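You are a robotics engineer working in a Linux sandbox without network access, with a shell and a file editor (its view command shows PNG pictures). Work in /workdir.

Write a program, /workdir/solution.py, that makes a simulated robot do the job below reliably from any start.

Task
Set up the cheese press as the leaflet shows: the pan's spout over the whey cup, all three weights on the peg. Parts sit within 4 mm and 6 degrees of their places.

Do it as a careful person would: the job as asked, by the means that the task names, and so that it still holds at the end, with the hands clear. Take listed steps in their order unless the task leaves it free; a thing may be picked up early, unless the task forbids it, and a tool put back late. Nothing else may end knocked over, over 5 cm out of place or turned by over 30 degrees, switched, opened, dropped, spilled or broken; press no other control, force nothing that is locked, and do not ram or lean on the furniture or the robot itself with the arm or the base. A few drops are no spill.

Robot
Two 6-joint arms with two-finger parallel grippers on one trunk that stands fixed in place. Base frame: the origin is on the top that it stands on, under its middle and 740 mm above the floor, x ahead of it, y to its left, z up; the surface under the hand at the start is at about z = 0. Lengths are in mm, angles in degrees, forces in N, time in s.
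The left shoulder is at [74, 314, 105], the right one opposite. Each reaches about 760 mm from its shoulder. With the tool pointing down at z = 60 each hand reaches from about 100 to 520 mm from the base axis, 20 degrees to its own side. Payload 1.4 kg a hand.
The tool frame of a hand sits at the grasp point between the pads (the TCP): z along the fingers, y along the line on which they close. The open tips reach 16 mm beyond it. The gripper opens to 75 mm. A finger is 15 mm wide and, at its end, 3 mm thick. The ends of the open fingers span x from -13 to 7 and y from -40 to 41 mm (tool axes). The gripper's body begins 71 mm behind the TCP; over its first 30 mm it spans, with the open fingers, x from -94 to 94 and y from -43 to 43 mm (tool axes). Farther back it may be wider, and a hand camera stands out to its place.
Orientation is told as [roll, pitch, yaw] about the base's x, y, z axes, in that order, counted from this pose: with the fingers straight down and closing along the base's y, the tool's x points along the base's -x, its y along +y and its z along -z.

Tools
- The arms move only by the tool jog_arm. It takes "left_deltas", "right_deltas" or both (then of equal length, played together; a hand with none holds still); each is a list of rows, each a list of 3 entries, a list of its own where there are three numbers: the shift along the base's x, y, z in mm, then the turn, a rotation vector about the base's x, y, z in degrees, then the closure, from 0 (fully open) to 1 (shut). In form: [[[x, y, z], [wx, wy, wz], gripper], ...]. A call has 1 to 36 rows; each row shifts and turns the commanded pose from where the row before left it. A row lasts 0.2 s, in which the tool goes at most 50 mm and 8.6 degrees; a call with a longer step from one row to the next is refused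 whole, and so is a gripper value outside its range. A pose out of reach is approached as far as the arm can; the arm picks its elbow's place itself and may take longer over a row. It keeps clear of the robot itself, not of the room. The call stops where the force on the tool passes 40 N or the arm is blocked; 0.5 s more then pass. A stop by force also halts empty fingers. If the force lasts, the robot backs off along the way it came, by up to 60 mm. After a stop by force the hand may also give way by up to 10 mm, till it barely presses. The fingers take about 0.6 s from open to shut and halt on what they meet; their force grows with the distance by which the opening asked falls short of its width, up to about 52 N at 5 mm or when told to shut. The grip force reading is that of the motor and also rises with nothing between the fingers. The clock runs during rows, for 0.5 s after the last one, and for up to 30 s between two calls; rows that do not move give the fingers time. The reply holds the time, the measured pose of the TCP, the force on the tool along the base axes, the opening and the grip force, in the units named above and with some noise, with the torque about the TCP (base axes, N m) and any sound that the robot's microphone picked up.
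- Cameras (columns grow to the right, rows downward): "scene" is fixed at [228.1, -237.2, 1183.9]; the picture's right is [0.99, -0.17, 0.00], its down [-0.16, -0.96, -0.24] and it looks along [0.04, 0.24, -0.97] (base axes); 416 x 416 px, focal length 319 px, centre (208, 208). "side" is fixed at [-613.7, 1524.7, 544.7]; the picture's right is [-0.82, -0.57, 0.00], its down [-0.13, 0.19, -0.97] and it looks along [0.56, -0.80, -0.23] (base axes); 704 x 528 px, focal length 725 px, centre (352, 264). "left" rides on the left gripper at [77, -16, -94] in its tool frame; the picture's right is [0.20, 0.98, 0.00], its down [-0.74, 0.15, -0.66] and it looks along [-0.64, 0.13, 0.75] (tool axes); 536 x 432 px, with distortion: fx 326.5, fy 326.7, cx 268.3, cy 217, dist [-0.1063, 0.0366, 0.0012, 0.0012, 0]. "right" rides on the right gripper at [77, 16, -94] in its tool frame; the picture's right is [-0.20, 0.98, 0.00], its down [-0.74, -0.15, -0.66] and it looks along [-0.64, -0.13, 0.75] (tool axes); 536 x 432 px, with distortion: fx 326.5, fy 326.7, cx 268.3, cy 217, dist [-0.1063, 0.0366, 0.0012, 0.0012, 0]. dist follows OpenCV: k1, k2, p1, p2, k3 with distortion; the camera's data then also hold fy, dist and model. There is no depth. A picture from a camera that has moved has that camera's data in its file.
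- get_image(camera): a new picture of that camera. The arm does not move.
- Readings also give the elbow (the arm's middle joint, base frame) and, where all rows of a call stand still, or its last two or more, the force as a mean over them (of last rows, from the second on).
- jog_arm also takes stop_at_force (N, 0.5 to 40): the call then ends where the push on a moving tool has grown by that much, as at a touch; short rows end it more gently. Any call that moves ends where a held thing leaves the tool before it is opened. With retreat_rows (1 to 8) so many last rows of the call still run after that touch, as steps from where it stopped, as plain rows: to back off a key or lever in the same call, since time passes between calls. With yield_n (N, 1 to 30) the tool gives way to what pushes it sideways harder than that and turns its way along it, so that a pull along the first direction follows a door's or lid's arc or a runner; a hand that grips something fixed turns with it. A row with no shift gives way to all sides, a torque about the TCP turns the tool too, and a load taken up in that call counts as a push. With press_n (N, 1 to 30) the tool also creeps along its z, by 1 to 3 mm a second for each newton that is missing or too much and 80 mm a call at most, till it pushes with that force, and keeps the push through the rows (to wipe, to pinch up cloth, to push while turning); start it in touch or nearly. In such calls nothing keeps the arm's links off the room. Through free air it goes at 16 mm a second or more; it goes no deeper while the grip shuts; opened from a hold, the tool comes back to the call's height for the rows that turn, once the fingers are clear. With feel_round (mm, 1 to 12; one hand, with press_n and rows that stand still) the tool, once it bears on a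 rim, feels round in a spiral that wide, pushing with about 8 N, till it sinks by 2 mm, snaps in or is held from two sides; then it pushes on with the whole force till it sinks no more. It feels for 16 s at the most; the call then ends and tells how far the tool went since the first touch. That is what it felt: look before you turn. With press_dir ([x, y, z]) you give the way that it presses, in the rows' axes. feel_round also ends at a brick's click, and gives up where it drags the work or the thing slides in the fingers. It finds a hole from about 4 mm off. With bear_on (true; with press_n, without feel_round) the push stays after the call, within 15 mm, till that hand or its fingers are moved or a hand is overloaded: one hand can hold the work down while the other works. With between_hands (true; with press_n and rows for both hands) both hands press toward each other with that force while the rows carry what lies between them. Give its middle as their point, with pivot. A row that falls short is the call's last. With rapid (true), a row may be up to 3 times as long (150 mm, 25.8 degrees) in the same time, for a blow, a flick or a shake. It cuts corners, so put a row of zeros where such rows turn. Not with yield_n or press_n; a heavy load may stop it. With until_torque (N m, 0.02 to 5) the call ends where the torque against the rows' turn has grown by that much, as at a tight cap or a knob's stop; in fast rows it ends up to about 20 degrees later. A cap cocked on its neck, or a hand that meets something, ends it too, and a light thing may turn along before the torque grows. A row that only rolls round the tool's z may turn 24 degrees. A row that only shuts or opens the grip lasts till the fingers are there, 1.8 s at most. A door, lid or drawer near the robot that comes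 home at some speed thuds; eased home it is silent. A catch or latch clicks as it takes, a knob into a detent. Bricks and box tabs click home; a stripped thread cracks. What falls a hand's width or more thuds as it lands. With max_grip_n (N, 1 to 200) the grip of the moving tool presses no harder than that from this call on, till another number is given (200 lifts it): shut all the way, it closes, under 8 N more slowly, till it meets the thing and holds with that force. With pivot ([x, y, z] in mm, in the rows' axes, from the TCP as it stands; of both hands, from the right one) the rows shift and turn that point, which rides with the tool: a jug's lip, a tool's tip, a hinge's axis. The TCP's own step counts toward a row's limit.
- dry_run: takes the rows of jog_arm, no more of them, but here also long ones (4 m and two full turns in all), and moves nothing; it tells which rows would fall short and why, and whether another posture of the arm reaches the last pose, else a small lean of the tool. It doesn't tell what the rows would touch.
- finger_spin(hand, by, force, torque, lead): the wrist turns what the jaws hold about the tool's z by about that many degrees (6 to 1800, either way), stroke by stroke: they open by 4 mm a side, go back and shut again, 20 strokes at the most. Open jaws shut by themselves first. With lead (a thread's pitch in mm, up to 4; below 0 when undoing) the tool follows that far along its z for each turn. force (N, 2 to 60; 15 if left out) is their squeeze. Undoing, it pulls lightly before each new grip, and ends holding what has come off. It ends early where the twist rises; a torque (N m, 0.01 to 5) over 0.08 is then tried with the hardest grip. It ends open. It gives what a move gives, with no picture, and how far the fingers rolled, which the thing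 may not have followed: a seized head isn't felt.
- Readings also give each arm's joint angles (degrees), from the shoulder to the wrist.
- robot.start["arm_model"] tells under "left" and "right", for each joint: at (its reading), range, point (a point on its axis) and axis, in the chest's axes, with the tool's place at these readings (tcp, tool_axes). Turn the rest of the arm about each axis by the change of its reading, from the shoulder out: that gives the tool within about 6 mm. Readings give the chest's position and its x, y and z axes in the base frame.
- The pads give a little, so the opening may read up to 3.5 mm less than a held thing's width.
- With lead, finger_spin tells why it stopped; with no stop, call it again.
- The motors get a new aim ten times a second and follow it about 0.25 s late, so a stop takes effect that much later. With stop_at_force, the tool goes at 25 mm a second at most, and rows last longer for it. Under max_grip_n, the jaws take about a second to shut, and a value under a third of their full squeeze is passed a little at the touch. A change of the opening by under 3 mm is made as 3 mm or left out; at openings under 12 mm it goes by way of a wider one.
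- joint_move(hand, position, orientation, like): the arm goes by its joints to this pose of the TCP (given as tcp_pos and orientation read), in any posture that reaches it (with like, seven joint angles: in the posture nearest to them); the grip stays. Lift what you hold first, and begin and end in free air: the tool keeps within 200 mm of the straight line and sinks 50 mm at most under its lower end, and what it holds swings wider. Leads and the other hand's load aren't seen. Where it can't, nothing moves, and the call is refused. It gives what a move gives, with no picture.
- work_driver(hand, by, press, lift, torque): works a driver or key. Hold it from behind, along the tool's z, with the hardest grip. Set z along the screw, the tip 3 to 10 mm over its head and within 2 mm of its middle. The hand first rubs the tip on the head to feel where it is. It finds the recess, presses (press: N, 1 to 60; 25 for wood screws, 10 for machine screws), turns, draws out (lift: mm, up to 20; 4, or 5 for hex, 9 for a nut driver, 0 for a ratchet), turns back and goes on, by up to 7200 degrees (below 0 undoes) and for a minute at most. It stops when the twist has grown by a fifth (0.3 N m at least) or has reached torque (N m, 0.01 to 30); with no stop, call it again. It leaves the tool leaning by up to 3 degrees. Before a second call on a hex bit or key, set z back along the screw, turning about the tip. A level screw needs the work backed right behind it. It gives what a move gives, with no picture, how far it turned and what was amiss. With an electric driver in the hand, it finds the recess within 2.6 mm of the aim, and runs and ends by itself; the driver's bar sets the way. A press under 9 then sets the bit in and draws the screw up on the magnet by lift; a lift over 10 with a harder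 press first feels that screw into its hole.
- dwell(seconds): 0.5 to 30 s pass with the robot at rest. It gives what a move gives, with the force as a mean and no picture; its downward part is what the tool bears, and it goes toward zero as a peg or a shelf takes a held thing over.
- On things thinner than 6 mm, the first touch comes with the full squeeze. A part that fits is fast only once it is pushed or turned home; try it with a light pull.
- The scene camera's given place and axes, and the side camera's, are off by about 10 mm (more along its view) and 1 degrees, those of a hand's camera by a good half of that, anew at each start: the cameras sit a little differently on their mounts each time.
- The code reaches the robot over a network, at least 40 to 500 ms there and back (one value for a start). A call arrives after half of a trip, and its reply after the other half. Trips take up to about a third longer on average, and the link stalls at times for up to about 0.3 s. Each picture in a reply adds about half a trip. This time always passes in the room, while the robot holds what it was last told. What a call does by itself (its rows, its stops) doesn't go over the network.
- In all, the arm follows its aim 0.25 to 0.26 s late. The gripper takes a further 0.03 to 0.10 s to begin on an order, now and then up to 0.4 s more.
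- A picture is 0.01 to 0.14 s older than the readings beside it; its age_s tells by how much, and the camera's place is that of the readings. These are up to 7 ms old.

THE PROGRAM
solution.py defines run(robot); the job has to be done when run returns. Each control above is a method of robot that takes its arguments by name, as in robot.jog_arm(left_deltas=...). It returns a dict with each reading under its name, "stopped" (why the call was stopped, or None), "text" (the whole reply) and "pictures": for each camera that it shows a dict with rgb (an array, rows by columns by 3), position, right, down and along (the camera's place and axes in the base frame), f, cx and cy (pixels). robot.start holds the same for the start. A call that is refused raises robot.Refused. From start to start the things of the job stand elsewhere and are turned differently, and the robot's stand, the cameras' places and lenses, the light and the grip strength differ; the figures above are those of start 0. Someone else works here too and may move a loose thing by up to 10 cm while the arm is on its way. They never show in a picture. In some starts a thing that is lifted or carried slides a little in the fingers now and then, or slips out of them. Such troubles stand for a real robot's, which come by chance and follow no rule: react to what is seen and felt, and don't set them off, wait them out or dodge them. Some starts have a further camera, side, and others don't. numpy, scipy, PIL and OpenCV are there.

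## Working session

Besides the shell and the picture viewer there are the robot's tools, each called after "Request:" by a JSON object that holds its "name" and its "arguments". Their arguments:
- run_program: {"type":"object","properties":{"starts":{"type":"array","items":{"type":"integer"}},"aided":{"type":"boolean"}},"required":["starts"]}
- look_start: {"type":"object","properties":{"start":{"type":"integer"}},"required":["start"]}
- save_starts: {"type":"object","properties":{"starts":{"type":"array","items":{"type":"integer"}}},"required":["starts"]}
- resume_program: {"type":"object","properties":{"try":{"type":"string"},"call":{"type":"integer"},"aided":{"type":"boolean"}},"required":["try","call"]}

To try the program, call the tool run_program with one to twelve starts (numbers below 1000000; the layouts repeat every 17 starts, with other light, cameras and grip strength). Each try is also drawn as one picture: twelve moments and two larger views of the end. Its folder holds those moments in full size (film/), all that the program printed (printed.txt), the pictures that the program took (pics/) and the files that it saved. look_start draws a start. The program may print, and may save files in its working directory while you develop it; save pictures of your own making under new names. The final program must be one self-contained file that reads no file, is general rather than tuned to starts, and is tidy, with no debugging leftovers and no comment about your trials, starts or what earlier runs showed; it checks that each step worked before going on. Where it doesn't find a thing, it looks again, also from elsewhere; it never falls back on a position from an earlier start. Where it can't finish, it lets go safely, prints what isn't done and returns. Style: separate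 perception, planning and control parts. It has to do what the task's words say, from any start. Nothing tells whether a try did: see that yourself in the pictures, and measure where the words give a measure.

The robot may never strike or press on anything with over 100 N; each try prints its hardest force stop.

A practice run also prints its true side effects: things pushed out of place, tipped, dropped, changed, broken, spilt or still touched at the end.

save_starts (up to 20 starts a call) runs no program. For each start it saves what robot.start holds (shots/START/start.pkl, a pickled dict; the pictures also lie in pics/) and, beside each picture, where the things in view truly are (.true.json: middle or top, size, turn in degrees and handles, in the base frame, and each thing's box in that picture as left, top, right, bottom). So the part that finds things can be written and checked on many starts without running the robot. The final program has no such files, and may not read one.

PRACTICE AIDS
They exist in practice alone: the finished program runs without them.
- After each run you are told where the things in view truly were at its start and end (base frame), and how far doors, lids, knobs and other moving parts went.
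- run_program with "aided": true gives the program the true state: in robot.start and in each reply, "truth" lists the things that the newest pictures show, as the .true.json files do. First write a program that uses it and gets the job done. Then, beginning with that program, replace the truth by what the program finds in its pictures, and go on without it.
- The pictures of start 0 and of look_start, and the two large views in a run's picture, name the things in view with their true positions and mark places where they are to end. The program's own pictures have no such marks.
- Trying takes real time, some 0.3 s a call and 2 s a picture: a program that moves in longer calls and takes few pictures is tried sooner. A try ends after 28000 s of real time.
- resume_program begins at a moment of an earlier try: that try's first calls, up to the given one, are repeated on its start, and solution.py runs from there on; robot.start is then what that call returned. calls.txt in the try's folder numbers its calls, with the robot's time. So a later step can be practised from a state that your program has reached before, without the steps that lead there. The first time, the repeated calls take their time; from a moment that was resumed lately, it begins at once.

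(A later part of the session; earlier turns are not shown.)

Request:
{"name": "run_program", "arguments": {"starts": [0], "aided": true}}

```text
start 0: the program ran to its end; ended at 9 s after 13 calls; force stops 0; side effects: none; picture: runs/003_start0/film.png
truly, at the start (base frame, mm): cheese press base middle [297.0, 138.0, 27.0], turned -8.0 degrees; guide post middle [504.0, 553.0, 101.0], turned -90.0 degrees; guide post middle [504.0, 498.0, 101.0], turned -90.0 degrees; guide post middle [504.0, 443.0, 101.0], turned -90.0 degrees; guide post middle [504.0, 388.0, 101.0], turned -90.0 degrees; whey cup middle [231.0, -482.0, 28.0], turned -23.0 degrees; drip pan middle [267.0, -210.0, 18.0], turned -114.0 degrees; filled cheese mould middle [429.0, -242.0, 48.0], turned -159.0 degrees; round follower middle [430.0, -395.0, 27.0], turned -90.0 degrees; pusher block middle [322.0, -391.0, 31.0], turned 161.0 degrees; pressing plate middle [325.0, 479.0, 61.0], turned -91.0 degrees; iron weight middle [226.0, 312.0, 18.0], turned 40.0 degrees; iron weight middle [313.0, 291.0, 21.0], turned -180.0 degrees; iron weight middle [469.0, 316.0, 21.0], turned -90.0 degrees; right press board middle [345.0, -365.0, 4.0], turned -90.0 degrees; left press board middle [389.0, 427.0, 17.0], turned -90.0 degrees
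truly, at the end (base frame, mm): cheese press base middle [297.0, 138.0, 27.0], turned -8.0 degrees; guide post middle [504.0, 553.0, 101.0], turned -90.0 degrees; guide post middle [504.0, 498.0, 101.0], turned -90.0 degrees; guide post middle [504.0, 443.0, 101.0], turned -90.0 degrees; guide post middle [504.0, 388.0, 101.0], turned -90.0 degrees; whey cup middle [231.0, -482.0, 28.0], turned -23.0 degrees; drip pan middle [267.0, -210.0, 18.0], turned -114.0 degrees; filled cheese mould middle [429.0, -242.0, 48.0], turned -159.0 degrees; round follower middle [430.0, -395.0, 27.0], turned -90.0 degrees; pusher block middle [322.0, -391.0, 31.0], turned 161.0 degrees; pressing plate middle [325.0, 479.0, 61.0], turned -91.0 degrees; iron weight middle [226.0, 312.0, 18.0], turned 40.0 degrees; iron weight middle [313.0, 291.0, 21.0], turned -180.0 degrees; iron weight middle [469.0, 316.0, 21.0], turned -90.0 degrees; left press board middle [389.0, 427.0, 17.0], turned -90.0 degrees; cheese press leaflet middle [617.0, -61.0, 133.0], turned -88.0 degrees
 posture reaches the last pose from here)', 'right hand would fall short': 'row 1 (row 1: joint 4 at its end (1 is at the shoulder); short by 293.0 mm and 0.0 degrees; no clear posture reaches the last pose from here)', 'truth': [{'name': 'cheese press base', 'centre': [297.0, 138.0, 27.0], 'size': [263.0, 170.0, 54.0], 'yaw': -8.0, 'tilt': 0, 'foot_top_z': [0.0, 54.0]}, {'name': 'guide post', 'centre': [504.0, 553.0, 101.0], 'size': [16.0, 16.0, 185.0], 'yaw': -90.0, 'tilt': 0, 'foot_top_z': [8.0, 193.0]}, {'name': 'guide post', 'centre': [504.0, 498.0, 101.0], 'size': [16.0, 16.0, 185.0], 'yaw': -90.0, 'tilt': 0, 'foot_top_z': [8.0, 193.0]}, {'name': 'guide post', 'centre': [504.0, 443.0, 101.0], 'size': [16.0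, 16.0, 185.0], 'yaw': -90.0, 'tilt': 0, 'foot_top_z': [8.0, 193.0]}, {'name': 'guide post', 'centre': [504.0, 388.0, 101.0], 'size': [16.0, 16.0, 185.0], 'yaw': -90.0, 'tilt': 0, 'foot_top_z': [8.0, 193.0]}, {'name': 'whey cup', 'centre': [231.0, -482.0, 28.0], 'size': [55.0, 55.0, 40.0], 'yaw': -23.0, 'tilt': 0, 'foot_top_z': [8.0, 48.0]}, {'name': 'drip pan', 'centre': [267.0, -210.0, 18.0], 'size': [170.0, 117.0, 20.0], 'yaw': -114.0, 'tilt': 5, 'foot_top_z': [-2.0, 37.0]}, {'name': 'filled cheese mould', 'centre': [429.0, -242.0, 48.0], 'size': [88.0, 88.0, 80.0], 'yaw': -159.0, 'tilt': 0, 'foot_top_z': [8.0, 88.0]}, {'name': 'round follower', 'centre': [430.0, -395.0, 27.0], 'size': [78.0, 78.0, 37.0], 'yaw': -90.0, 'tilt': 0, 'foot_top_z': [8.0, 45.0]}, {'name': 'pusher block', 'centre': [322.0, -391.0, 31.0], 'size': [52.0, 52.0, 45.0], 'yaw': 161.0, 'tilt': 0, 'foot_top_z': [8.0, 53.0]}, {'name': 'pressing plate', 'centre': [325.0, 479.0, 61.0], 'size': [190.0, 160.0, 105.0], 'yaw': -91.0, 'tilt': 0, 'foot_top_z': [8.0, 113.0]}, {'name': 'iron weight', 'centre': [226.0, 312.0, 18.0], 'size': [54.0, 54.0, 26.0], 'yaw': 40.0, 'tilt': 12, 'foot_top_z': [-2.0, 39.0]}, {'name': 'iron weight', 'centre': [313.0, 291.0, 21.0], 'size': [54.0, 54.0, 26.0], 'yaw': -180.0, 'tilt': 0, 'foot_top_z': [8.0, 34.0]}, {'name': 'iron weight', 'centre': [469.0, 316.0, 21.0], 'size': [54.0, 54.0, 26.0], 'yaw': -90.0, 'tilt': 0, 'foot_top_z': [8.0, 34.0]}, {'name': 'left press board', 'centre': [389.0, 427.0, 17.0], 'size': [300.0, 300.0, 33.0], 'yaw': -90.0, 'tilt': 0, 'foot_top_z': [0.0, 33.0]}, {'name': 'cheese press leaflet', 'centre': [617.0, -61.0, 133.0], 'size': [420.0, 193.0, 265.0], 'yaw': -88.0, 'tilt': 0, 'foot_top_z': [0.0, 265.0]}], 'pictures': {}}
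```

```bash
cd /workdir/runs/003_start0; ls -R . | head -50; cat calls.txt; cut -c1-400 printed.txt | head -70
```

```text
.:
calls.txt
film
film.png
log.pkl
pics
printed.txt
solution.py

./film:
00_0s.png
01_0s.png
02_0s.png
03_6s.png
04_6s.png
05_6s.png
06_6s.png
07_6s.png
08_6s.png
09_9s.png
10_9s.png
11_9s.png

./pics:
000_left.json
000_left.png
000_right.json
000_right.png
000_scene.json
000_scene.png
000_side.json
000_side.png
003_right.json
003_right.png
005_right.json
005_right.png
008_right.json
008_right.png
010_right.json
010_right.png
012_right.json
012_right.png
013_side.json
013_side.png
1 1.1 s jog_arm
2 2.7 s jog_arm
3 2.8 s get_image
4 3.9 s jog_arm
5 4.1 s get_image
6 5.6 s jog_arm
7 5.7 s get_image
8 6.8 s jog_arm
9 6.9 s get_image
10 8.7 s jog_arm
11 8.8 s get_image
12 9.0 s get_image
13 9.3 s dry_run
/workdir/runs/003_start0 ['Refused', 'start']
GO right [ 400. -295.  170.] [0, -10, 0] -> [398.6, -294.6, 167.0] [0.5, -9.0, 0.0] [-1.0, -0.4, -1.8] None [] 1.1
time_s: 1.1
left_tcp_pos: [223.5, 508.0, 115.9]
left_orientation: [-0.2, 0.1, 0.4]
left_ft_force: [0.0, 0.6, 1.1]
left_ft_torque: [-0.03, 0.0, -0.02]
left_grip_width: 75.0
left_finger_force: 0.1
left_joint angles: [-45.1, 5.0, 0.0, 101.4, 73.8, 90.0, -44.7]
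left_elbow: [90.0, 330.0, 367.9]
right_tcp_pos: [398.6, -294.6, 167.0]
right_orientation: [0.5, -9.0, 0.0]
right_ft_force: [-1.0, -0.4, -1.8]
right_ft_torque: [0.03, -0.02, 0.0]
right_grip_width: 75.0
right_finger_force: 0.0
right_joint angles: [0.6, 17.2, 0.0, 74.2, 79.6, 89.6, 0.6]
right_elbow: [158.0, -299.0, 357.1]
right joints allow a turn about the tool's z of: [120.0, -120.0]
chest position: [-0.0, 0.0, 105.0]
chest axes: [[1.0, 0.0, 0.0], [0.0, 1.0, 0.0], [0.0, 0.0, 1.0]]
GO right [ 400. -150.  200.] [0, -25, 0] -> [396.1, -151.3, 192.0] [-0.4, -23.4, 0.9] [-0.1, -1.5, -1.6] None [] 2.7
taken ['stopped', 'text', 'taken', 'truth', 'pictures']
GO right [ 430. -100.  200.] [0, -25, 0] -> [428.0, -101.2, 201.2] [0.7, -25.4, 0.2] [-5.4, -4.2, -5.4] None [] 3.9
GO right [430.   0. 200.] [0, -25, 0] -> [430.2, -26.0, 202.1] [1.1, -25.6, 0.1] [-3.7, -3.5, -2.8] None [] 5.6
GO right [400.  60. 200.] [0, -25, 0] -> [423.4, -14.8, 196.5] [1.0, -25.4, 0.1] [1.8, 1.9, 2.5] None [] 6.8
GO right [400. -60. 250.] [0, -25, 0] -> [425.6, -133.4, 242.5] [0.2, -25.7, -0.5] [3.7, 3.4, 3.4] None [] 8.7
{'stopped': None, 'text': 'right hand would fall short: row 1 (row 1: joint 4 at its end (1 is at the shoulder); short by 293.0 mm and 0.0 degrees; no clear posture reaches the last pose from here)', 'right hand would fall short': 'row 1 (row 1: joint 4 at its end (1 is at the shoulder); short by 293.0 mm and 0.0 degrees; no clear posture reaches the last pose from here)', 'truth': [{'name': 'chee
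```

View /workdir/runs/003_start0/film.png

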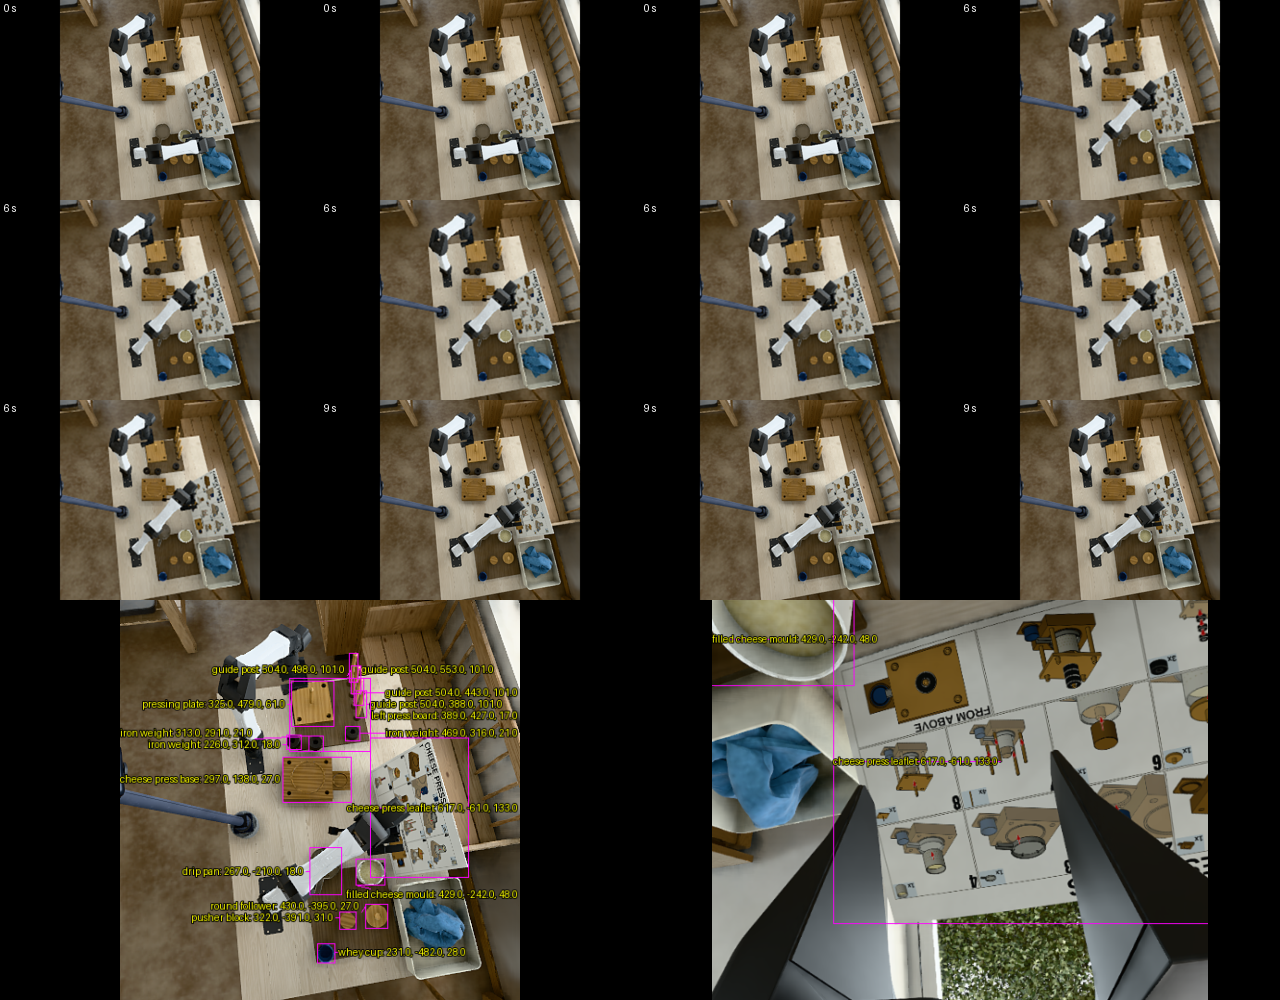

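```bash
cd /workdir; python3 -c "
import cv2,numpy as np
ims=[cv2.resize(cv2.imread(f'runs/003_start0/pics/{n}_right.png')[::-1,::-1],None,fx=1.7,fy=1.7,interpolation=cv2.INTER_CUBIC) for n in ['005','008','010','012']]
cv2.imwrite('tmp/a.png',np.vstack([np.hstack(ims[:2]),np.hstack(ims[2:])]))
s=cv2.imread('runs/003_start0/pics/013_side.png')
cv2.imwrite('tmp/b.png',cv2.resize(s[120:420,130:560],None,fx=3,fy=3,interpolation=cv2.INTER_CUBIC))
"
```

```text
(no output)
```

View /workdir/tmp/a.png

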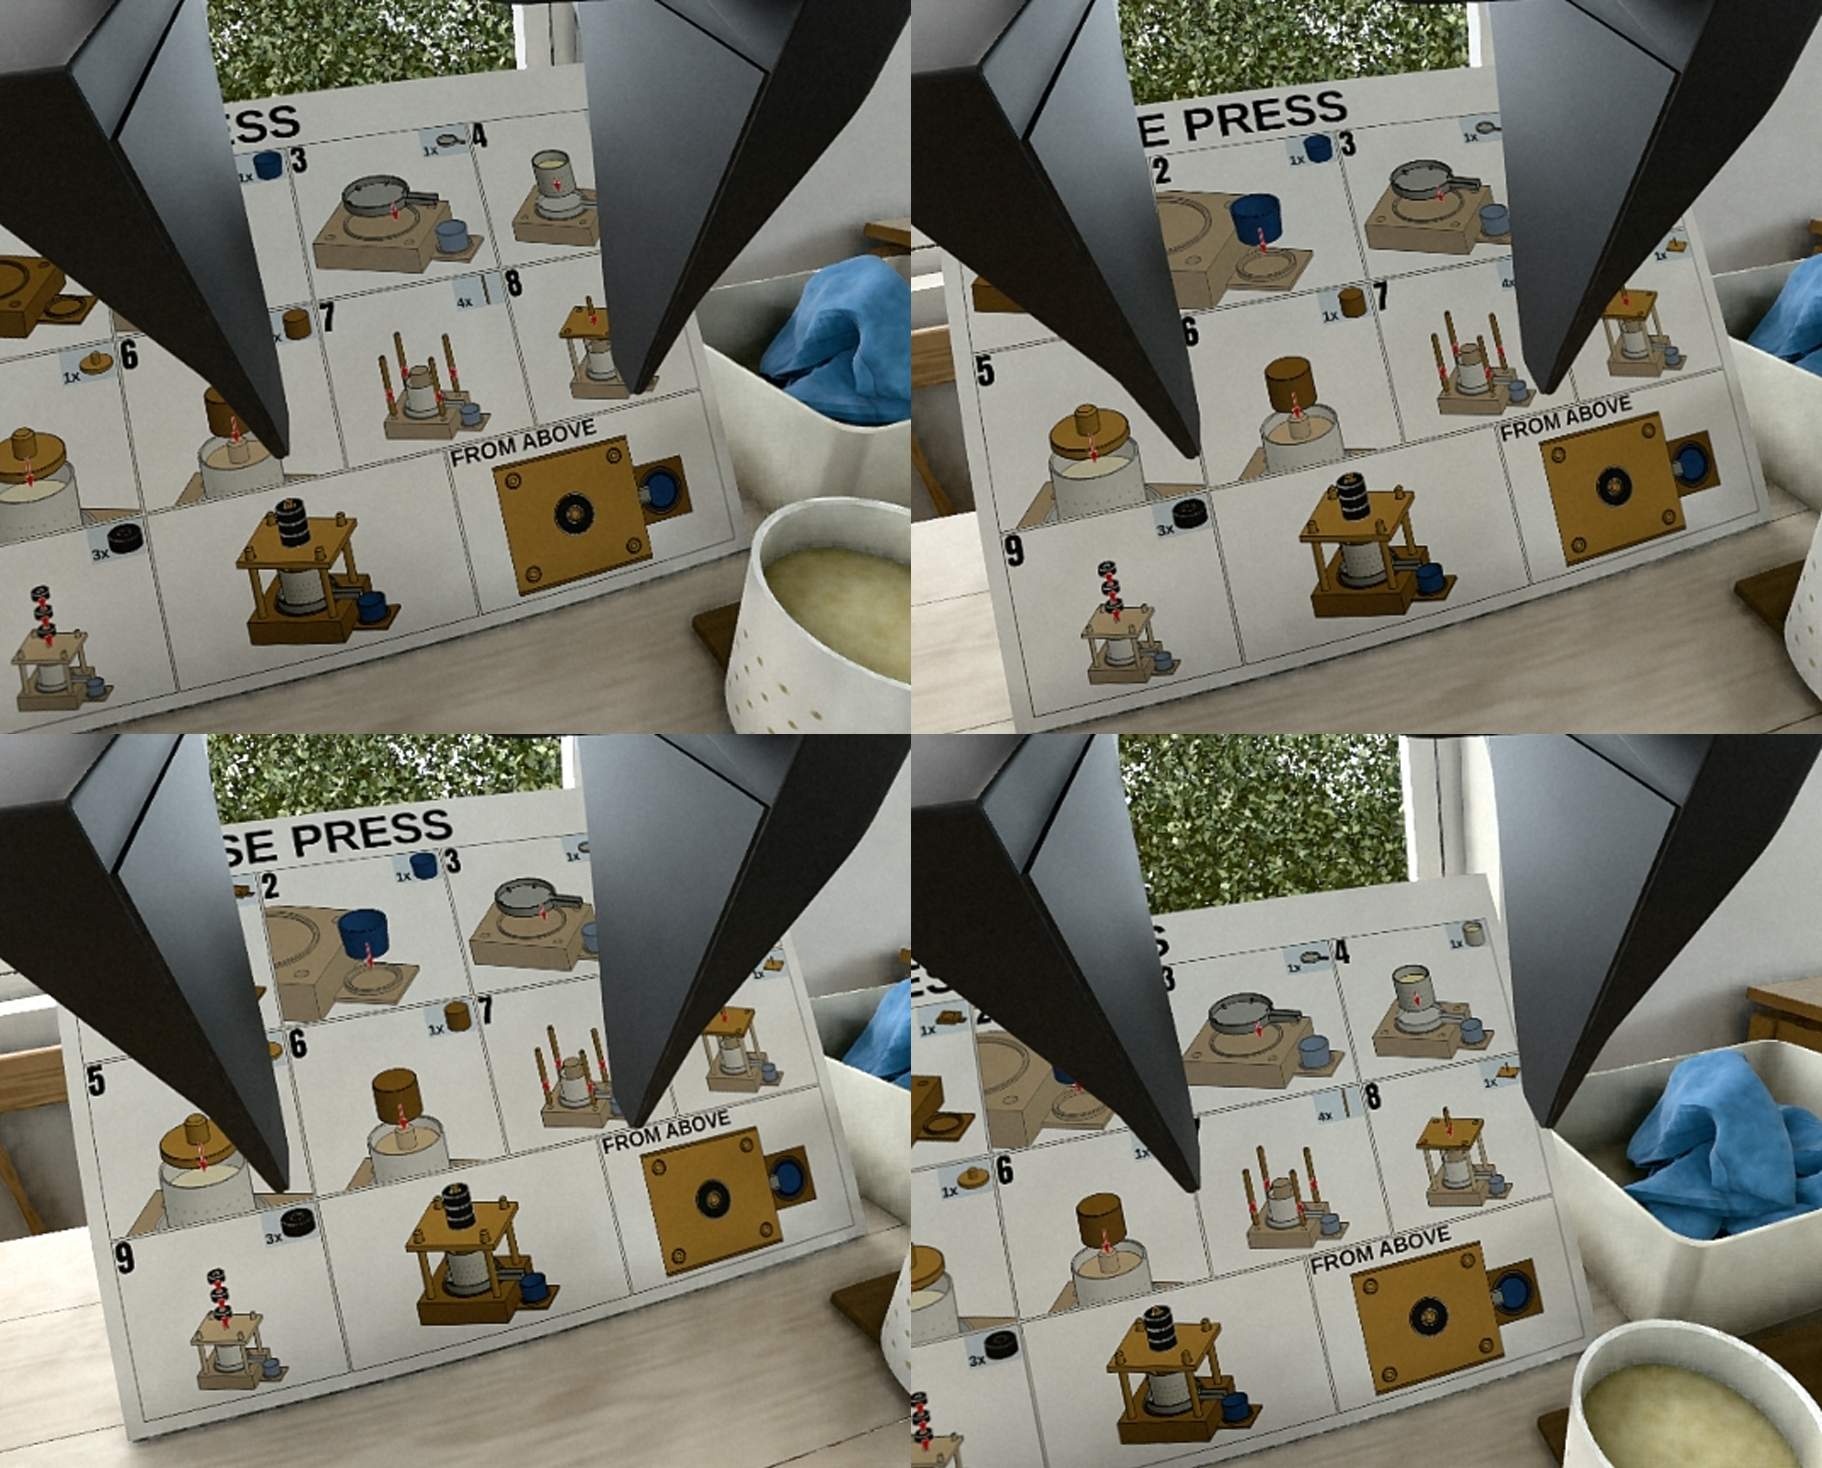

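View /workdir/tmp/b.png

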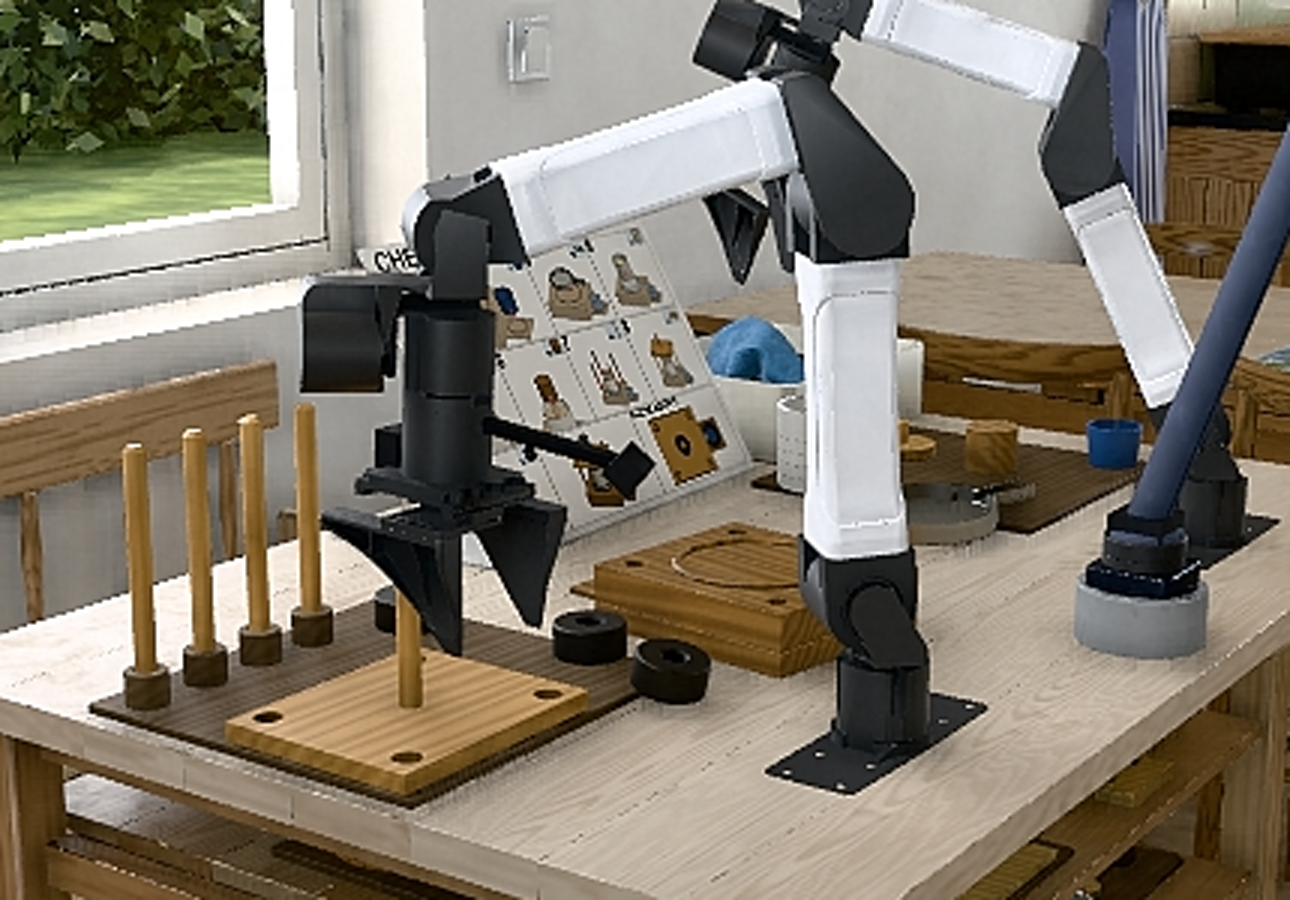

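```bash
cd /workdir; which gcc g++ cc clang; python3 --version; python3 -c "
import pkgutil
print([m.name for m in pkgutil.iter_modules() if 'site-packages' in str(m.module_finder) or 'dist-packages' in str(m.module_finder)])"; lscpu | grep -E "Model name|Flags" | cut -c1-300
mkdir -p dev; cat > dev/kin.py <<'EOF'
import numpy as np
from scipy.spatial.transform import Rotation as Rot
R0=np.diag([-1.,1,-1])
def rpy(o): return Rot.from_euler('xyz',o,degrees=True).as_matrix()@R0
def to_rpy(R): return Rot.from_matrix(R@R0).as_euler('xyz',degrees=True)
def pose(p,R=None):
    T=np.eye(4);T[:3,3]=p
    if R is not None:T[:3,:3]=R
    return T
def rv(w): return Rot.from_rotvec(w,degrees=True).as_matrix()
def logr(R): return Rot.from_matrix(R).as_rotvec(degrees=True)
def rot(ax,a):
    c,s=np.cos(np.radians(a)),np.sin(np.radians(a));T=np.eye(4);i,j=[(1,2),(2,0),(0,1)][ax]
    T[i,i]=T[j,j]=c;T[i,j]=-s;T[j,i]=s;return T
LO=np.array([-148,-88,2,-88,2,-118.]);HI=np.array([173,118,175,88,178,118.])
SG={'right':np.array([1,1,1,1,1,1.]),'left':np.array([-1,1,1,1,-1,-1.])}
OF=np.array([0,0,0,0,90,0.])
ROOT={'right':np.array([60,-300,105.]),'left':np.array([60,300,105.])}
def frames(h,q):
    a=SG[h]*(np.asarray(q)-OF)
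    T1=pose(ROOT[h])@rot(2,a[0])
    T2=T1@pose([20,0,0])@rot(1,a[1])
    T3=T2@pose([0,0,264])@rot(1,a[2])
    T4=T3@pose([-60,0,245])@rot(1,a[3])
    T5=T4@pose([0,0,74])@rot(0,a[4])
    T6=T5@rot(2,a[5])
    return [T1,T2,T3,T4,T5,T6,T6@pose([44.1,0,166.3])]
def fk(h,q): return frames(h,q)[-1]
def ik(h,T):
    R=T[:3,:3];W=T[:3,3]-R@[44.1,0,166.3]-ROOT[h]
    a1=np.arctan2(W[1],W[0]);c,s=np.cos(a1),np.sin(a1)
    M=np.array([[c,s,0],[-s,c,0],[0,0,1]])@R
    a5=-np.arcsin(np.clip(M[1,2],-1,1));ph=np.arctan2(M[0,2],M[2,2])
    if ph<-1: ph+=2*np.pi
    a6=np.arctan2(M[1,0],M[1,1])
    r=np.hypot(W[0],W[1])-20-74*np.sin(ph);z=W[2]-74*np.cos(ph)
    L1,L2=264,np.hypot(60,245);cb=(r*r+z*z-L1*L1-L2*L2)/(2*L1*L2)
    if abs(cb)>1:return None
    b=np.arccos(cb);a2=np.arctan2(r,z)-np.arctan2(L2*np.sin(b),L1+L2*np.cos(b));a3=b+np.arctan2(60,245)
    return np.degrees([a1,a2,a3,ph-a2-a3,a5,a6])*SG[h]+OF
def margin(q): return -99 if q is None else min((q-LO).min(),(HI-q).min())
def rq(r,h): return np.delete(np.array(r[h+'_joint angles']),2)
def rT(r,h): return pose(r[h+'_tcp_pos'],rpy(r[h+'_orientation']))
EOF
python3 -c "
import sys,pickle;sys.path.insert(0,'dev')
from kin import *
np.set_printoptions(precision=2,suppress=True)
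L=pickle.load(open('runs/003_start0/log.pkl','rb'))+[pickle.load(open(f'shots/{i}/start.pkl','rb')) for i in (0,7,11)]
for r in L:
  if 'time_s' not in r: continue
  for h in ('left','right'):
    q=rq(r,h);T=rT(r,h);F=fk(h,q)
    print(h,q,F[:3,3]-T[:3,3],logr(F[:3,:3]@T[:3,:3].T),ik(h,T)-q)
print(L[2]['pictures']['right'].keys(), L[2]['taken'])
print(ik('right',pose([430,0,200],rpy([0,-25,0]))))
"
```

```text
Python 3.13.15
['OpenGL', 'PIL', 'absl', 'etils', 'fsspec', 'glfw', 'importlib_resources', 'mujoco', 'numpy', 'scipy', 'typing_extensions', 'zipp']
left [-45.1   5.  101.4  73.8  90.  -44.7] [0.03 0.05 0.29] [ 0.06  0.04 -0.  ] [-0.04  0.    0.06 -0.05 -0.07 -0.04]
right [ 0.6 17.2 74.2 79.6 89.6  0.6] [-0.14 -0.23 -0.04] [-0.    0.   -0.01] [ 0.04  0.03 -0.05  0.02 -0.    0.03]
left [-45.1   5.  101.4  73.8  90.  -44.7] [0.13 0.05 0.29] [ 0.06  0.04 -0.  ] [-0.05 -0.01  0.07 -0.05 -0.07 -0.05]
right [ 25.7  12.   76.2  70.5 100.   23. ] [ 0.23 -0.05 -0.17] [-0.03 -0.03 -0.01] [ 0.   -0.02 -0.02  0.05 -0.04  0.01]
left [-45.1   5.  101.4  73.8  90.  -44.7] [0.13 0.05 0.29] [ 0.06  0.04 -0.  ] [-0.05 -0.01  0.07 -0.05 -0.07 -0.05]
right [ 30.3  23.8  58.6  75.  101.8  27.6] [-0.06 -0.02 -0.25] [-0.02  0.06 -0.03] [ 0.   -0.03  0.   -0.03  0.   -0.03]
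left [-45.1   5.  101.4  73.8  90.  -44.7] [0.03 0.05 0.29] [0.06 0.04 0.1 ] [-0.03 -0.01  0.07 -0.05 -0.07 -0.13]
right [ 38.7  41.5  29.3  88.1 104.8  35.6] [-0.16 -0.17 -0.21] [-0.09  0.04 -0.04] [-0.01 -0.04  0.04 -0.09 -0.06 -0.04]
left [-45.1   5.  101.4  73.8  90.  -44.7] [0.03 0.05 0.29] [ 0.06  0.04 -0.  ] [-0.04  0.    0.06 -0.05 -0.07 -0.04]
right [ 40.4  41.6  30.4  87.5 105.3  37.3] [-0.26  0.08  0.24] [-0.01  0.04 -0.01] [-0.02 -0.12  0.29 -0.22  0.   -0.04]
left [-45.1   5.  101.4  73.8  90.  -44.7] [0.03 0.05 0.29] [ 0.06  0.04 -0.  ] [-0.04  0.    0.06 -0.05 -0.07 -0.04]
right [ 26.5  24.4  47.3  84.9 101.2  24.6] [ 0.2  -0.19 -0.01] [ 0.   -0.1   0.03] [ 0.02  0.13 -0.24  0.21 -0.02  0.07]
left [-45.1   5.  101.4  73.8  90.  -44.7] [0.03 0.05 0.29] [ 0.06  0.04 -0.  ] [-0.04  0.    0.06 -0.05 -0.07 -0.04]
right [ 0.5 26.  73.6 81.4 89.3  0.6] [ 0.19 -0.15  0.01] [ 0.09  0.01 -0.  ] [ 0.06 -0.05  0.08 -0.03  0.09  0.06]
left [-38.9  25.8  74.7  78.6  89.7 -38.4] [-0.34 -0.03 -0.32] [-0.08  0.11 -0.01] [ 0.02 -0.06 -0.   -0.07 -0.01  0.03]
right [ 0.5 26.  73.7 81.4 89.5  0.7] [ 0.1   0.55 -0.15] [-0.01  0.01  0.  ] [-0.09 -0.03  0.01  0.02 -0.01 -0.09]
left [-38.5   5.  100.4  73.1  90.7 -38.3] [-0.05 -0.12  0.1 ] [-0.02  0.06 -0.1 ] [-0.03 -0.02  0.03 -0.07 -0.02  0.07]
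right [ 0.5 26.  73.6 81.5 89.5  0.7] [-0.13  0.14  0.18] [-0.01  0.01  0.  ] [-0.03  0.02  0.01 -0.04 -0.01 -0.03]
dict_keys(['position', 'right', 'down', 'along', 'f', 'cx', 'cy', 'fy', 'dist', 'model', 'age_s', 'rgb']) 
Nonewhich: no gcc in (/usr/local/sbin:/usr/local/bin:/usr/sbin:/usr/bin:/sbin:/bin)
which: no g++ in (/usr/local/sbin:/usr/local/bin:/usr/sbin:/usr/bin:/sbin:/bin)
which: no cc in (/usr/local/sbin:/usr/local/bin:/usr/sbin:/usr/bin:/sbin:/bin)
which: no clang in (/usr/local/sbin:/usr/local/bin:/usr/sbin:/usr/bin:/sbin:/bin)
bash: lscpu: command not found
```

```bash
cd /workdir; cat > dev/ex.py <<'EOF'
import numpy as np, pickle, time
from kin import *
np.set_printoptions(precision=2,suppress=True,linewidth=160)
class Ex:
    def __init__(s,robot):
        s.r=robot; s.last=robot.start; s.log=[]
        s.cmd={h:rT(robot.start,h) for h in('left','right')}; s.g={'left':0,'right':0}
    def rows(s,h,Ts,g=None,tail=0):
        if g is not None: s.g[h]=g
        out=[];A=s.cmd[h]
        for T in Ts:
            out.append([list(T[:3,3]-A[:3,3]),list(logr(T[:3,:3]@A[:3,:3].T)),s.g[h]]);A=T
        s.cmd[h]=A
        return out+[[[0,0,0],[0,0,0],s.g[h]]]*tail
    def send(s,h,rows,**k):
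        for i in range(0,len(rows),36):
            r=s.r.jog_arm(**{h+'_deltas':rows[i:i+36]},**k)
        s.last=r; r.pop('truth',None)
        s.log.append(dict(kind='move',hand=h,cmd=s.cmd[h].copy(),r=r))
        extra=[l for l in r['text'].split('\n') if not l.startswith(('left_','right_','chest','time_s')) and 'joints allow' not in l]
        if extra or r['stopped']: print('   !',r['stopped'],extra)
        return r
    def goq(s,h,q,g=None,tail=0,**k):
        q0=ik(h,s.cmd[h]);q=np.array(q,float);assert margin(q)>0,q
        n=1
        while True:
            Ts=[fk(h,q0+(q-q0)*i/n) for i in range(n+1)]
            if all(np.linalg.norm(a[:3,3]-b[:3,3])<40 and np.linalg.norm(logr(a[:3,:3]@b[:3,:3].T))<7.5 for a,b in zip(Ts,Ts[1:])):break
            n+=1
        return s.send(h,s.rows(h,Ts[1:],g,tail),**k)
    def go(s,h,T,g=None,step=30,tail=0,**k):
        A=s.cmd[h];d=T[:3,3]-A[:3,3];w=logr(T[:3,:3]@A[:3,:3].T)
        n=int(max(np.linalg.norm(d)/step,np.linalg.norm(w)/7))+1
        Ts=[pose(A[:3,3]+d*i/n,rv(w*i/n)@A[:3,:3]) for i in range(1,n+1)]
        m=min(margin(ik(h,t)) for t in Ts); assert m>0,(m,T)
        return s.send(h,s.rows(h,Ts,g,tail),**k)
    def pic(s,c,tag=''):
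        r=s.r.get_image(camera=c)
        s.log.append(dict(kind='pic',cam=c,tag=tag,pic=r['pictures'][c],truth=r.get('truth'),r=s.last))
        return r
    def save(s): pickle.dump(s.log,open('log.pkl','wb'))
def aim(h,target,dist,az,el,roll=0):
    """tool pose whose camera looks at target from azimuth az / depression el"""
    d=np.array([np.cos(np.radians(az))*np.cos(np.radians(el)),np.sin(np.radians(az))*np.cos(np.radians(el)),-np.sin(np.radians(el))])
    R=rv([0,0,az])@rv([0,el-50,0])@R0
    c=np.array(target)-d*dist
    return pose(c-R@[77,0,-94],R)
EOF
cat > solution.py <<'EOF'
import sys; sys.path.insert(0,'/workdir/dev')
from ex import *
def run(robot):
    e=Ex(robot);h='left'
    q0=np.array([20,0,92,65,90,0.])
    e.go(h,pose([260,480,170],rpy([0,-10,10])))
    e.goq(h,q0)
    for j in range(6):
        out=[]
        for d in [5,2,1,.5,0,-.25,-.5,-.75,-1,-1.5,-2,-1.5,-1,-.75,-.5,-.25,0,.25,.5,1,0]:
            q=q0.copy();q[j]+=d
            r=e.goq(h,q); qq=ik(h,rT(r,h))
            out.append('%.2f:%.2f'%(d,qq[j]-q0[j]))
        print(j,' '.join(out),'|',qq-q0,r[h+'_ft_force'])
    for i in range(4):
        r=robot.dwell(seconds=2);print(ik(h,rT(r,h))-q0,r[h+'_ft_force'])
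    e.save()
EOF
```

```text
(no output)
```

Request:
{"name": "run_program", "arguments": {"starts": [0]}}

```text
start 0: the program ran to its end; ended at 122 s after 132 calls; force stops 0; side effects: none; picture: runs/004_start0/film.png
truly, at the start (base frame, mm): cheese press base middle [297.0, 138.0, 27.0], turned -8.0 degrees; guide post middle [504.0, 553.0, 101.0], turned -90.0 degrees; guide post middle [504.0, 498.0, 101.0], turned -90.0 degrees; guide post middle [504.0, 443.0, 101.0], turned -90.0 degrees; guide post middle [504.0, 388.0, 101.0], turned -90.0 degrees; whey cup middle [231.0, -482.0, 28.0], turned -23.0 degrees; drip pan middle [267.0, -210.0, 18.0], turned -114.0 degrees; filled cheese mould middle [429.0, -242.0, 48.0], turned -159.0 degrees; round follower middle [430.0, -395.0, 27.0], turned -90.0 degrees; pusher block middle [322.0, -391.0, 31.0], turned 161.0 degrees; pressing plate middle [325.0, 479.0, 61.0], turned -91.0 degrees; iron weight middle [226.0, 312.0, 18.0], turned 40.0 degrees; iron weight middle [313.0, 291.0, 21.0], turned -180.0 degrees; iron weight middle [469.0, 316.0, 21.0], turned -90.0 degrees; right press board middle [345.0, -365.0, 4.0], turned -90.0 degrees; left press board middle [389.0, 427.0, 17.0], turned -90.0 degrees
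truly, at the end (base frame, mm): cheese press base middle [297.0, 138.0, 27.0], turned -8.0 degrees; guide post middle [504.0, 553.0, 101.0], turned -90.0 degrees; guide post middle [504.0, 498.0, 101.0], turned -90.0 degrees; guide post middle [504.0, 443.0, 101.0], turned -90.0 degrees; guide post middle [504.0, 388.0, 101.0], turned -90.0 degrees; whey cup middle [231.0, -482.0, 28.0], turned -23.0 degrees; drip pan middle [267.0, -210.0, 18.0], turned -114.0 degrees; filled cheese mould middle [429.0, -242.0, 48.0], turned -159.0 degrees; round follower middle [430.0, -395.0, 27.0], turned -90.0 degrees; pusher block middle [322.0, -391.0, 31.0], turned 161.0 degrees; pressing plate middle [325.0, 479.0, 61.0], turned -91.0 degrees; iron weight middle [226.0, 312.0, 18.0], turned 40.0 degrees; iron weight middle [313.0, 291.0, 21.0], turned -180.0 degrees; iron weight middle [469.0, 316.0, 21.0], turned -90.0 degrees; right press board middle [345.0, -365.0, 4.0], turned -90.0 degrees; washing basin middle [616.0, -450.0, 43.0], turned -90.0 degrees
0 5.00:5.28 2.00:2.42 1.00:1.35 0.50:0.84 0.00:0.40 -0.25:0.07 -0.50:-0.01 -0.75:-0.45 -1.00:-0.79 -1.50:-1.12 -2.00:-1.75 -1.50:-1.46 -1.00:-1.32 -0.75:-0.95 -0.50:-0.83 -0.25:-0.46 0.00:-0.15 0.25:0.21 0.50:0.36 1.00:0.83 0.00:0.44 | [ 0.44  0.24  0.37  0.18 -0.02 -0.05] [-0.5, -2.1, -1.1]
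1 5.00:4.43 2.00:3.00 1.00:1.79 0.50:1.16 0.00:0.60 -0.25:0.58 -0.50:0.61 -0.75:-0.08 -1.00:-0.17 -1.50:-0.58 -2.00:-1.30 -1.50:-1.29 -1.00:-1.27 -0.75:-1.13 -0.50:-0.89 -0.25:-0.63 0.00:-0.29 0.25:-0.13 0.50:-0.13 1.00:0.66 0.00:0.55 | [ 0.08  0.55  0.03  0.01  0.09 -0.01] [1.2, -1.4, -1.0]
2 5.00:4.33 2.00:1.94 1.00:1.59 0.50:1.15 0.00:0.35 -0.25:-0.09 -0.50:-0.43 -0.75:-0.67 -1.00:-0.83 -1.50:-1.28 -2.00:-1.83 -1.50:-1.77 -1.00:-1.53 -0.75:-1.39 -0.50:-0.92 -0.25:-0.78 0.00:-0.06 0.25:-0.08 0.50:0.01 1.00:0.41 0.00:0.43 | [0.26 0.38 0.43 0.1  0.02 0.05] [-1.1, 1.4, -1.8]
3 5.00:4.02 2.00:2.30 1.00:1.36 0.50:1.20 0.00:0.55 -0.25:0.55 -0.50:0.04 -0.75:-0.11 -1.00:-0.06 -1.50:-0.88 -2.00:-1.15 -1.50:-1.15 -1.00:-1.34 -0.75:-1.20 -0.50:-1.20 -0.25:-0.78 0.00:-0.78 0.25:-0.46 0.50:-0.26 1.00:0.03 0.00:0.20 | [ 0.17  0.28  0.12  0.2   0.19 -0.03] [-2.1, 0.9, -2.7]
4 5.00:4.70 2.00:2.42 1.00:1.42 0.50:0.81 0.00:0.83 -0.25:0.23 -0.50:0.18 -0.75:-0.49 -1.00:-0.51 -1.50:-1.24 -2.00:-1.70 -1.50:-1.49 -1.00:-1.20 -0.75:-0.92 -0.50:-0.91 -0.25:-0.83 0.00:-0.51 0.25:-0.44 0.50:0.42 1.00:0.63 0.00:0.45 | [0.14 0.25 0.13 0.12 0.45 0.13] [-0.8, 0.7, -1.3]
5 5.00:4.55 2.00:2.35 1.00:1.46 0.50:0.82 0.00:0.34 -0.25:0.29 -0.50:-0.32 -0.75:-0.37 -1.00:-0.52 -1.50:-1.09 -2.00:-1.62 -1.50:-1.65 -1.00:-1.33 -0.75:-1.33 -0.50:-0.95 -0.25:-0.74 0.00:-0.33 0.25:-0.22 0.50:0.14 1.00:0.55 0.00:0.11 | [0.02 0.24 0.11 0.15 0.24 0.11] [0.3, -0.4, -1.4]
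[0.02 0.15 0.2  0.05 0.24 0.11] [0.2, 0.1, -0.4]
[0.01 0.17 0.18 0.05 0.24 0.1 ] [0.6, -0.1, 0.3]
[0.01 0.18 0.15 0.07 0.24 0.1 ] [-0.8, 0.4, -0.6]
[0.01 0.18 0.15 0.07 0.24 0.1 ] [0.2, 0.1, -0.4]
```

```bash
cd /workdir; cat $(ls -d runs/* | tail -1)/printed.txt
```

```text
0 5.00:5.28 2.00:2.42 1.00:1.35 0.50:0.84 0.00:0.40 -0.25:0.07 -0.50:-0.01 -0.75:-0.45 -1.00:-0.79 -1.50:-1.12 -2.00:-1.75 -1.50:-1.46 -1.00:-1.32 -0.75:-0.95 -0.50:-0.83 -0.25:-0.46 0.00:-0.15 0.25:0.21 0.50:0.36 1.00:0.83 0.00:0.44 | [ 0.44  0.24  0.37  0.18 -0.02 -0.05] [-0.5, -2.1, -1.1]
1 5.00:4.43 2.00:3.00 1.00:1.79 0.50:1.16 0.00:0.60 -0.25:0.58 -0.50:0.61 -0.75:-0.08 -1.00:-0.17 -1.50:-0.58 -2.00:-1.30 -1.50:-1.29 -1.00:-1.27 -0.75:-1.13 -0.50:-0.89 -0.25:-0.63 0.00:-0.29 0.25:-0.13 0.50:-0.13 1.00:0.66 0.00:0.55 | [ 0.08  0.55  0.03  0.01  0.09 -0.01] [1.2, -1.4, -1.0]
2 5.00:4.33 2.00:1.94 1.00:1.59 0.50:1.15 0.00:0.35 -0.25:-0.09 -0.50:-0.43 -0.75:-0.67 -1.00:-0.83 -1.50:-1.28 -2.00:-1.83 -1.50:-1.77 -1.00:-1.53 -0.75:-1.39 -0.50:-0.92 -0.25:-0.78 0.00:-0.06 0.25:-0.08 0.50:0.01 1.00:0.41 0.00:0.43 | [0.26 0.38 0.43 0.1  0.02 0.05] [-1.1, 1.4, -1.8]
3 5.00:4.02 2.00:2.30 1.00:1.36 0.50:1.20 0.00:0.55 -0.25:0.55 -0.50:0.04 -0.75:-0.11 -1.00:-0.06 -1.50:-0.88 -2.00:-1.15 -1.50:-1.15 -1.00:-1.34 -0.75:-1.20 -0.50:-1.20 -0.25:-0.78 0.00:-0.78 0.25:-0.46 0.50:-0.26 1.00:0.03 0.00:0.20 | [ 0.17  0.28  0.12  0.2   0.19 -0.03] [-2.1, 0.9, -2.7]
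4 5.00:4.70 2.00:2.42 1.00:1.42 0.50:0.81 0.00:0.83 -0.25:0.23 -0.50:0.18 -0.75:-0.49 -1.00:-0.51 -1.50:-1.24 -2.00:-1.70 -1.50:-1.49 -1.00:-1.20 -0.75:-0.92 -0.50:-0.91 -0.25:-0.83 0.00:-0.51 0.25:-0.44 0.50:0.42 1.00:0.63 0.00:0.45 | [0.14 0.25 0.13 0.12 0.45 0.13] [-0.8, 0.7, -1.3]
5 5.00:4.55 2.00:2.35 1.00:1.46 0.50:0.82 0.00:0.34 -0.25:0.29 -0.50:-0.32 -0.75:-0.37 -1.00:-0.52 -1.50:-1.09 -2.00:-1.62 -1.50:-1.65 -1.00:-1.33 -0.75:-1.33 -0.50:-0.95 -0.25:-0.74 0.00:-0.33 0.25:-0.22 0.50:0.14 1.00:0.55 0.00:0.11 | [0.02 0.24 0.11 0.15 0.24 0.11] [0.3, -0.4, -1.4]
[0.02 0.15 0.2  0.05 0.24 0.11] [0.2, 0.1, -0.4]
[0.01 0.17 0.18 0.05 0.24 0.1 ] [0.6, -0.1, 0.3]
[0.01 0.18 0.15 0.07 0.24 0.1 ] [-0.8, 0.4, -0.6]
[0.01 0.18 0.15 0.07 0.24 0.1 ] [0.2, 0.1, -0.4]
```

```bash
cd /workdir; cat > solution.py <<'EOF'
import sys; sys.path.insert(0,'/workdir/dev')
from ex import *
def safe(h,q):
    F=frames(h,q);T=F[-1]
    P=[T[:3,3]+T[:3,:3]@np.array(p) for p in [(0,40,16),(0,-40,16),(95,0,-90),(-94,43,-71),(-94,-43,-71)]]+[F[4][:3,3],F[3][:3,3]]
    P=np.array(P)
    if P[:,2].min()<135: return False
    if ((P[:,0]>440)&(P[:,2]<260)).any() or (P[:,0]>520).any(): return False
    if (np.hypot(P[:,0],P[:,1])<130).any(): return False
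    return True
def run(robot):
    e=Ex(robot);rng=np.random.default_rng(1)
    tr=robot.get_image(camera='scene')['truth']
    b=[t for t in tr if t['name']=='cheese press base'][0]
    c=np.array(b['centre']);c[2]=50
    e.go('left',pose([260,480,180],rpy([0,-10,10])))
    e.go('right',pose([380,-300,180],rpy([0,-10,0])))
    for h,n in(('left',16),('right',10)):
        home=ik(h,e.cmd[h]);k=0
        for it in range(200000):
            q=rng.uniform([-20,-40,20,20,30,-110],[80,50,130,85,150,110])
            if not safe(h,q):continue
            T=fk(h,q);cp=T[:3,3]+T[:3,:3]@[77,0,-94];al=T[:3,:3]@np.array([-.5,0,.87])
            d=c-cp;D=np.linalg.norm(d)
            if not 170<D<330 or d@al/D<np.cos(np.radians(14)):continue
            q0=ik(h,e.cmd[h])
            if not all(safe(h,q0+(q-q0)*t) for t in np.linspace(0,1,15)[(4 if k==0 else 0):]):continue
            e.goq(h,q,tail=3);e.pic(h,'cal');k+=1;print(h,q)
            if k>=n:break
        q=ik(h,e.cmd[h]);q2=np.array([q[0],-10,85,60,90,0]);e.goq(h,q2);q2[0]=-30;e.goq(h,q2)
    e.pic('scene')
    e.save()
EOF
```

```text
(no output)
```

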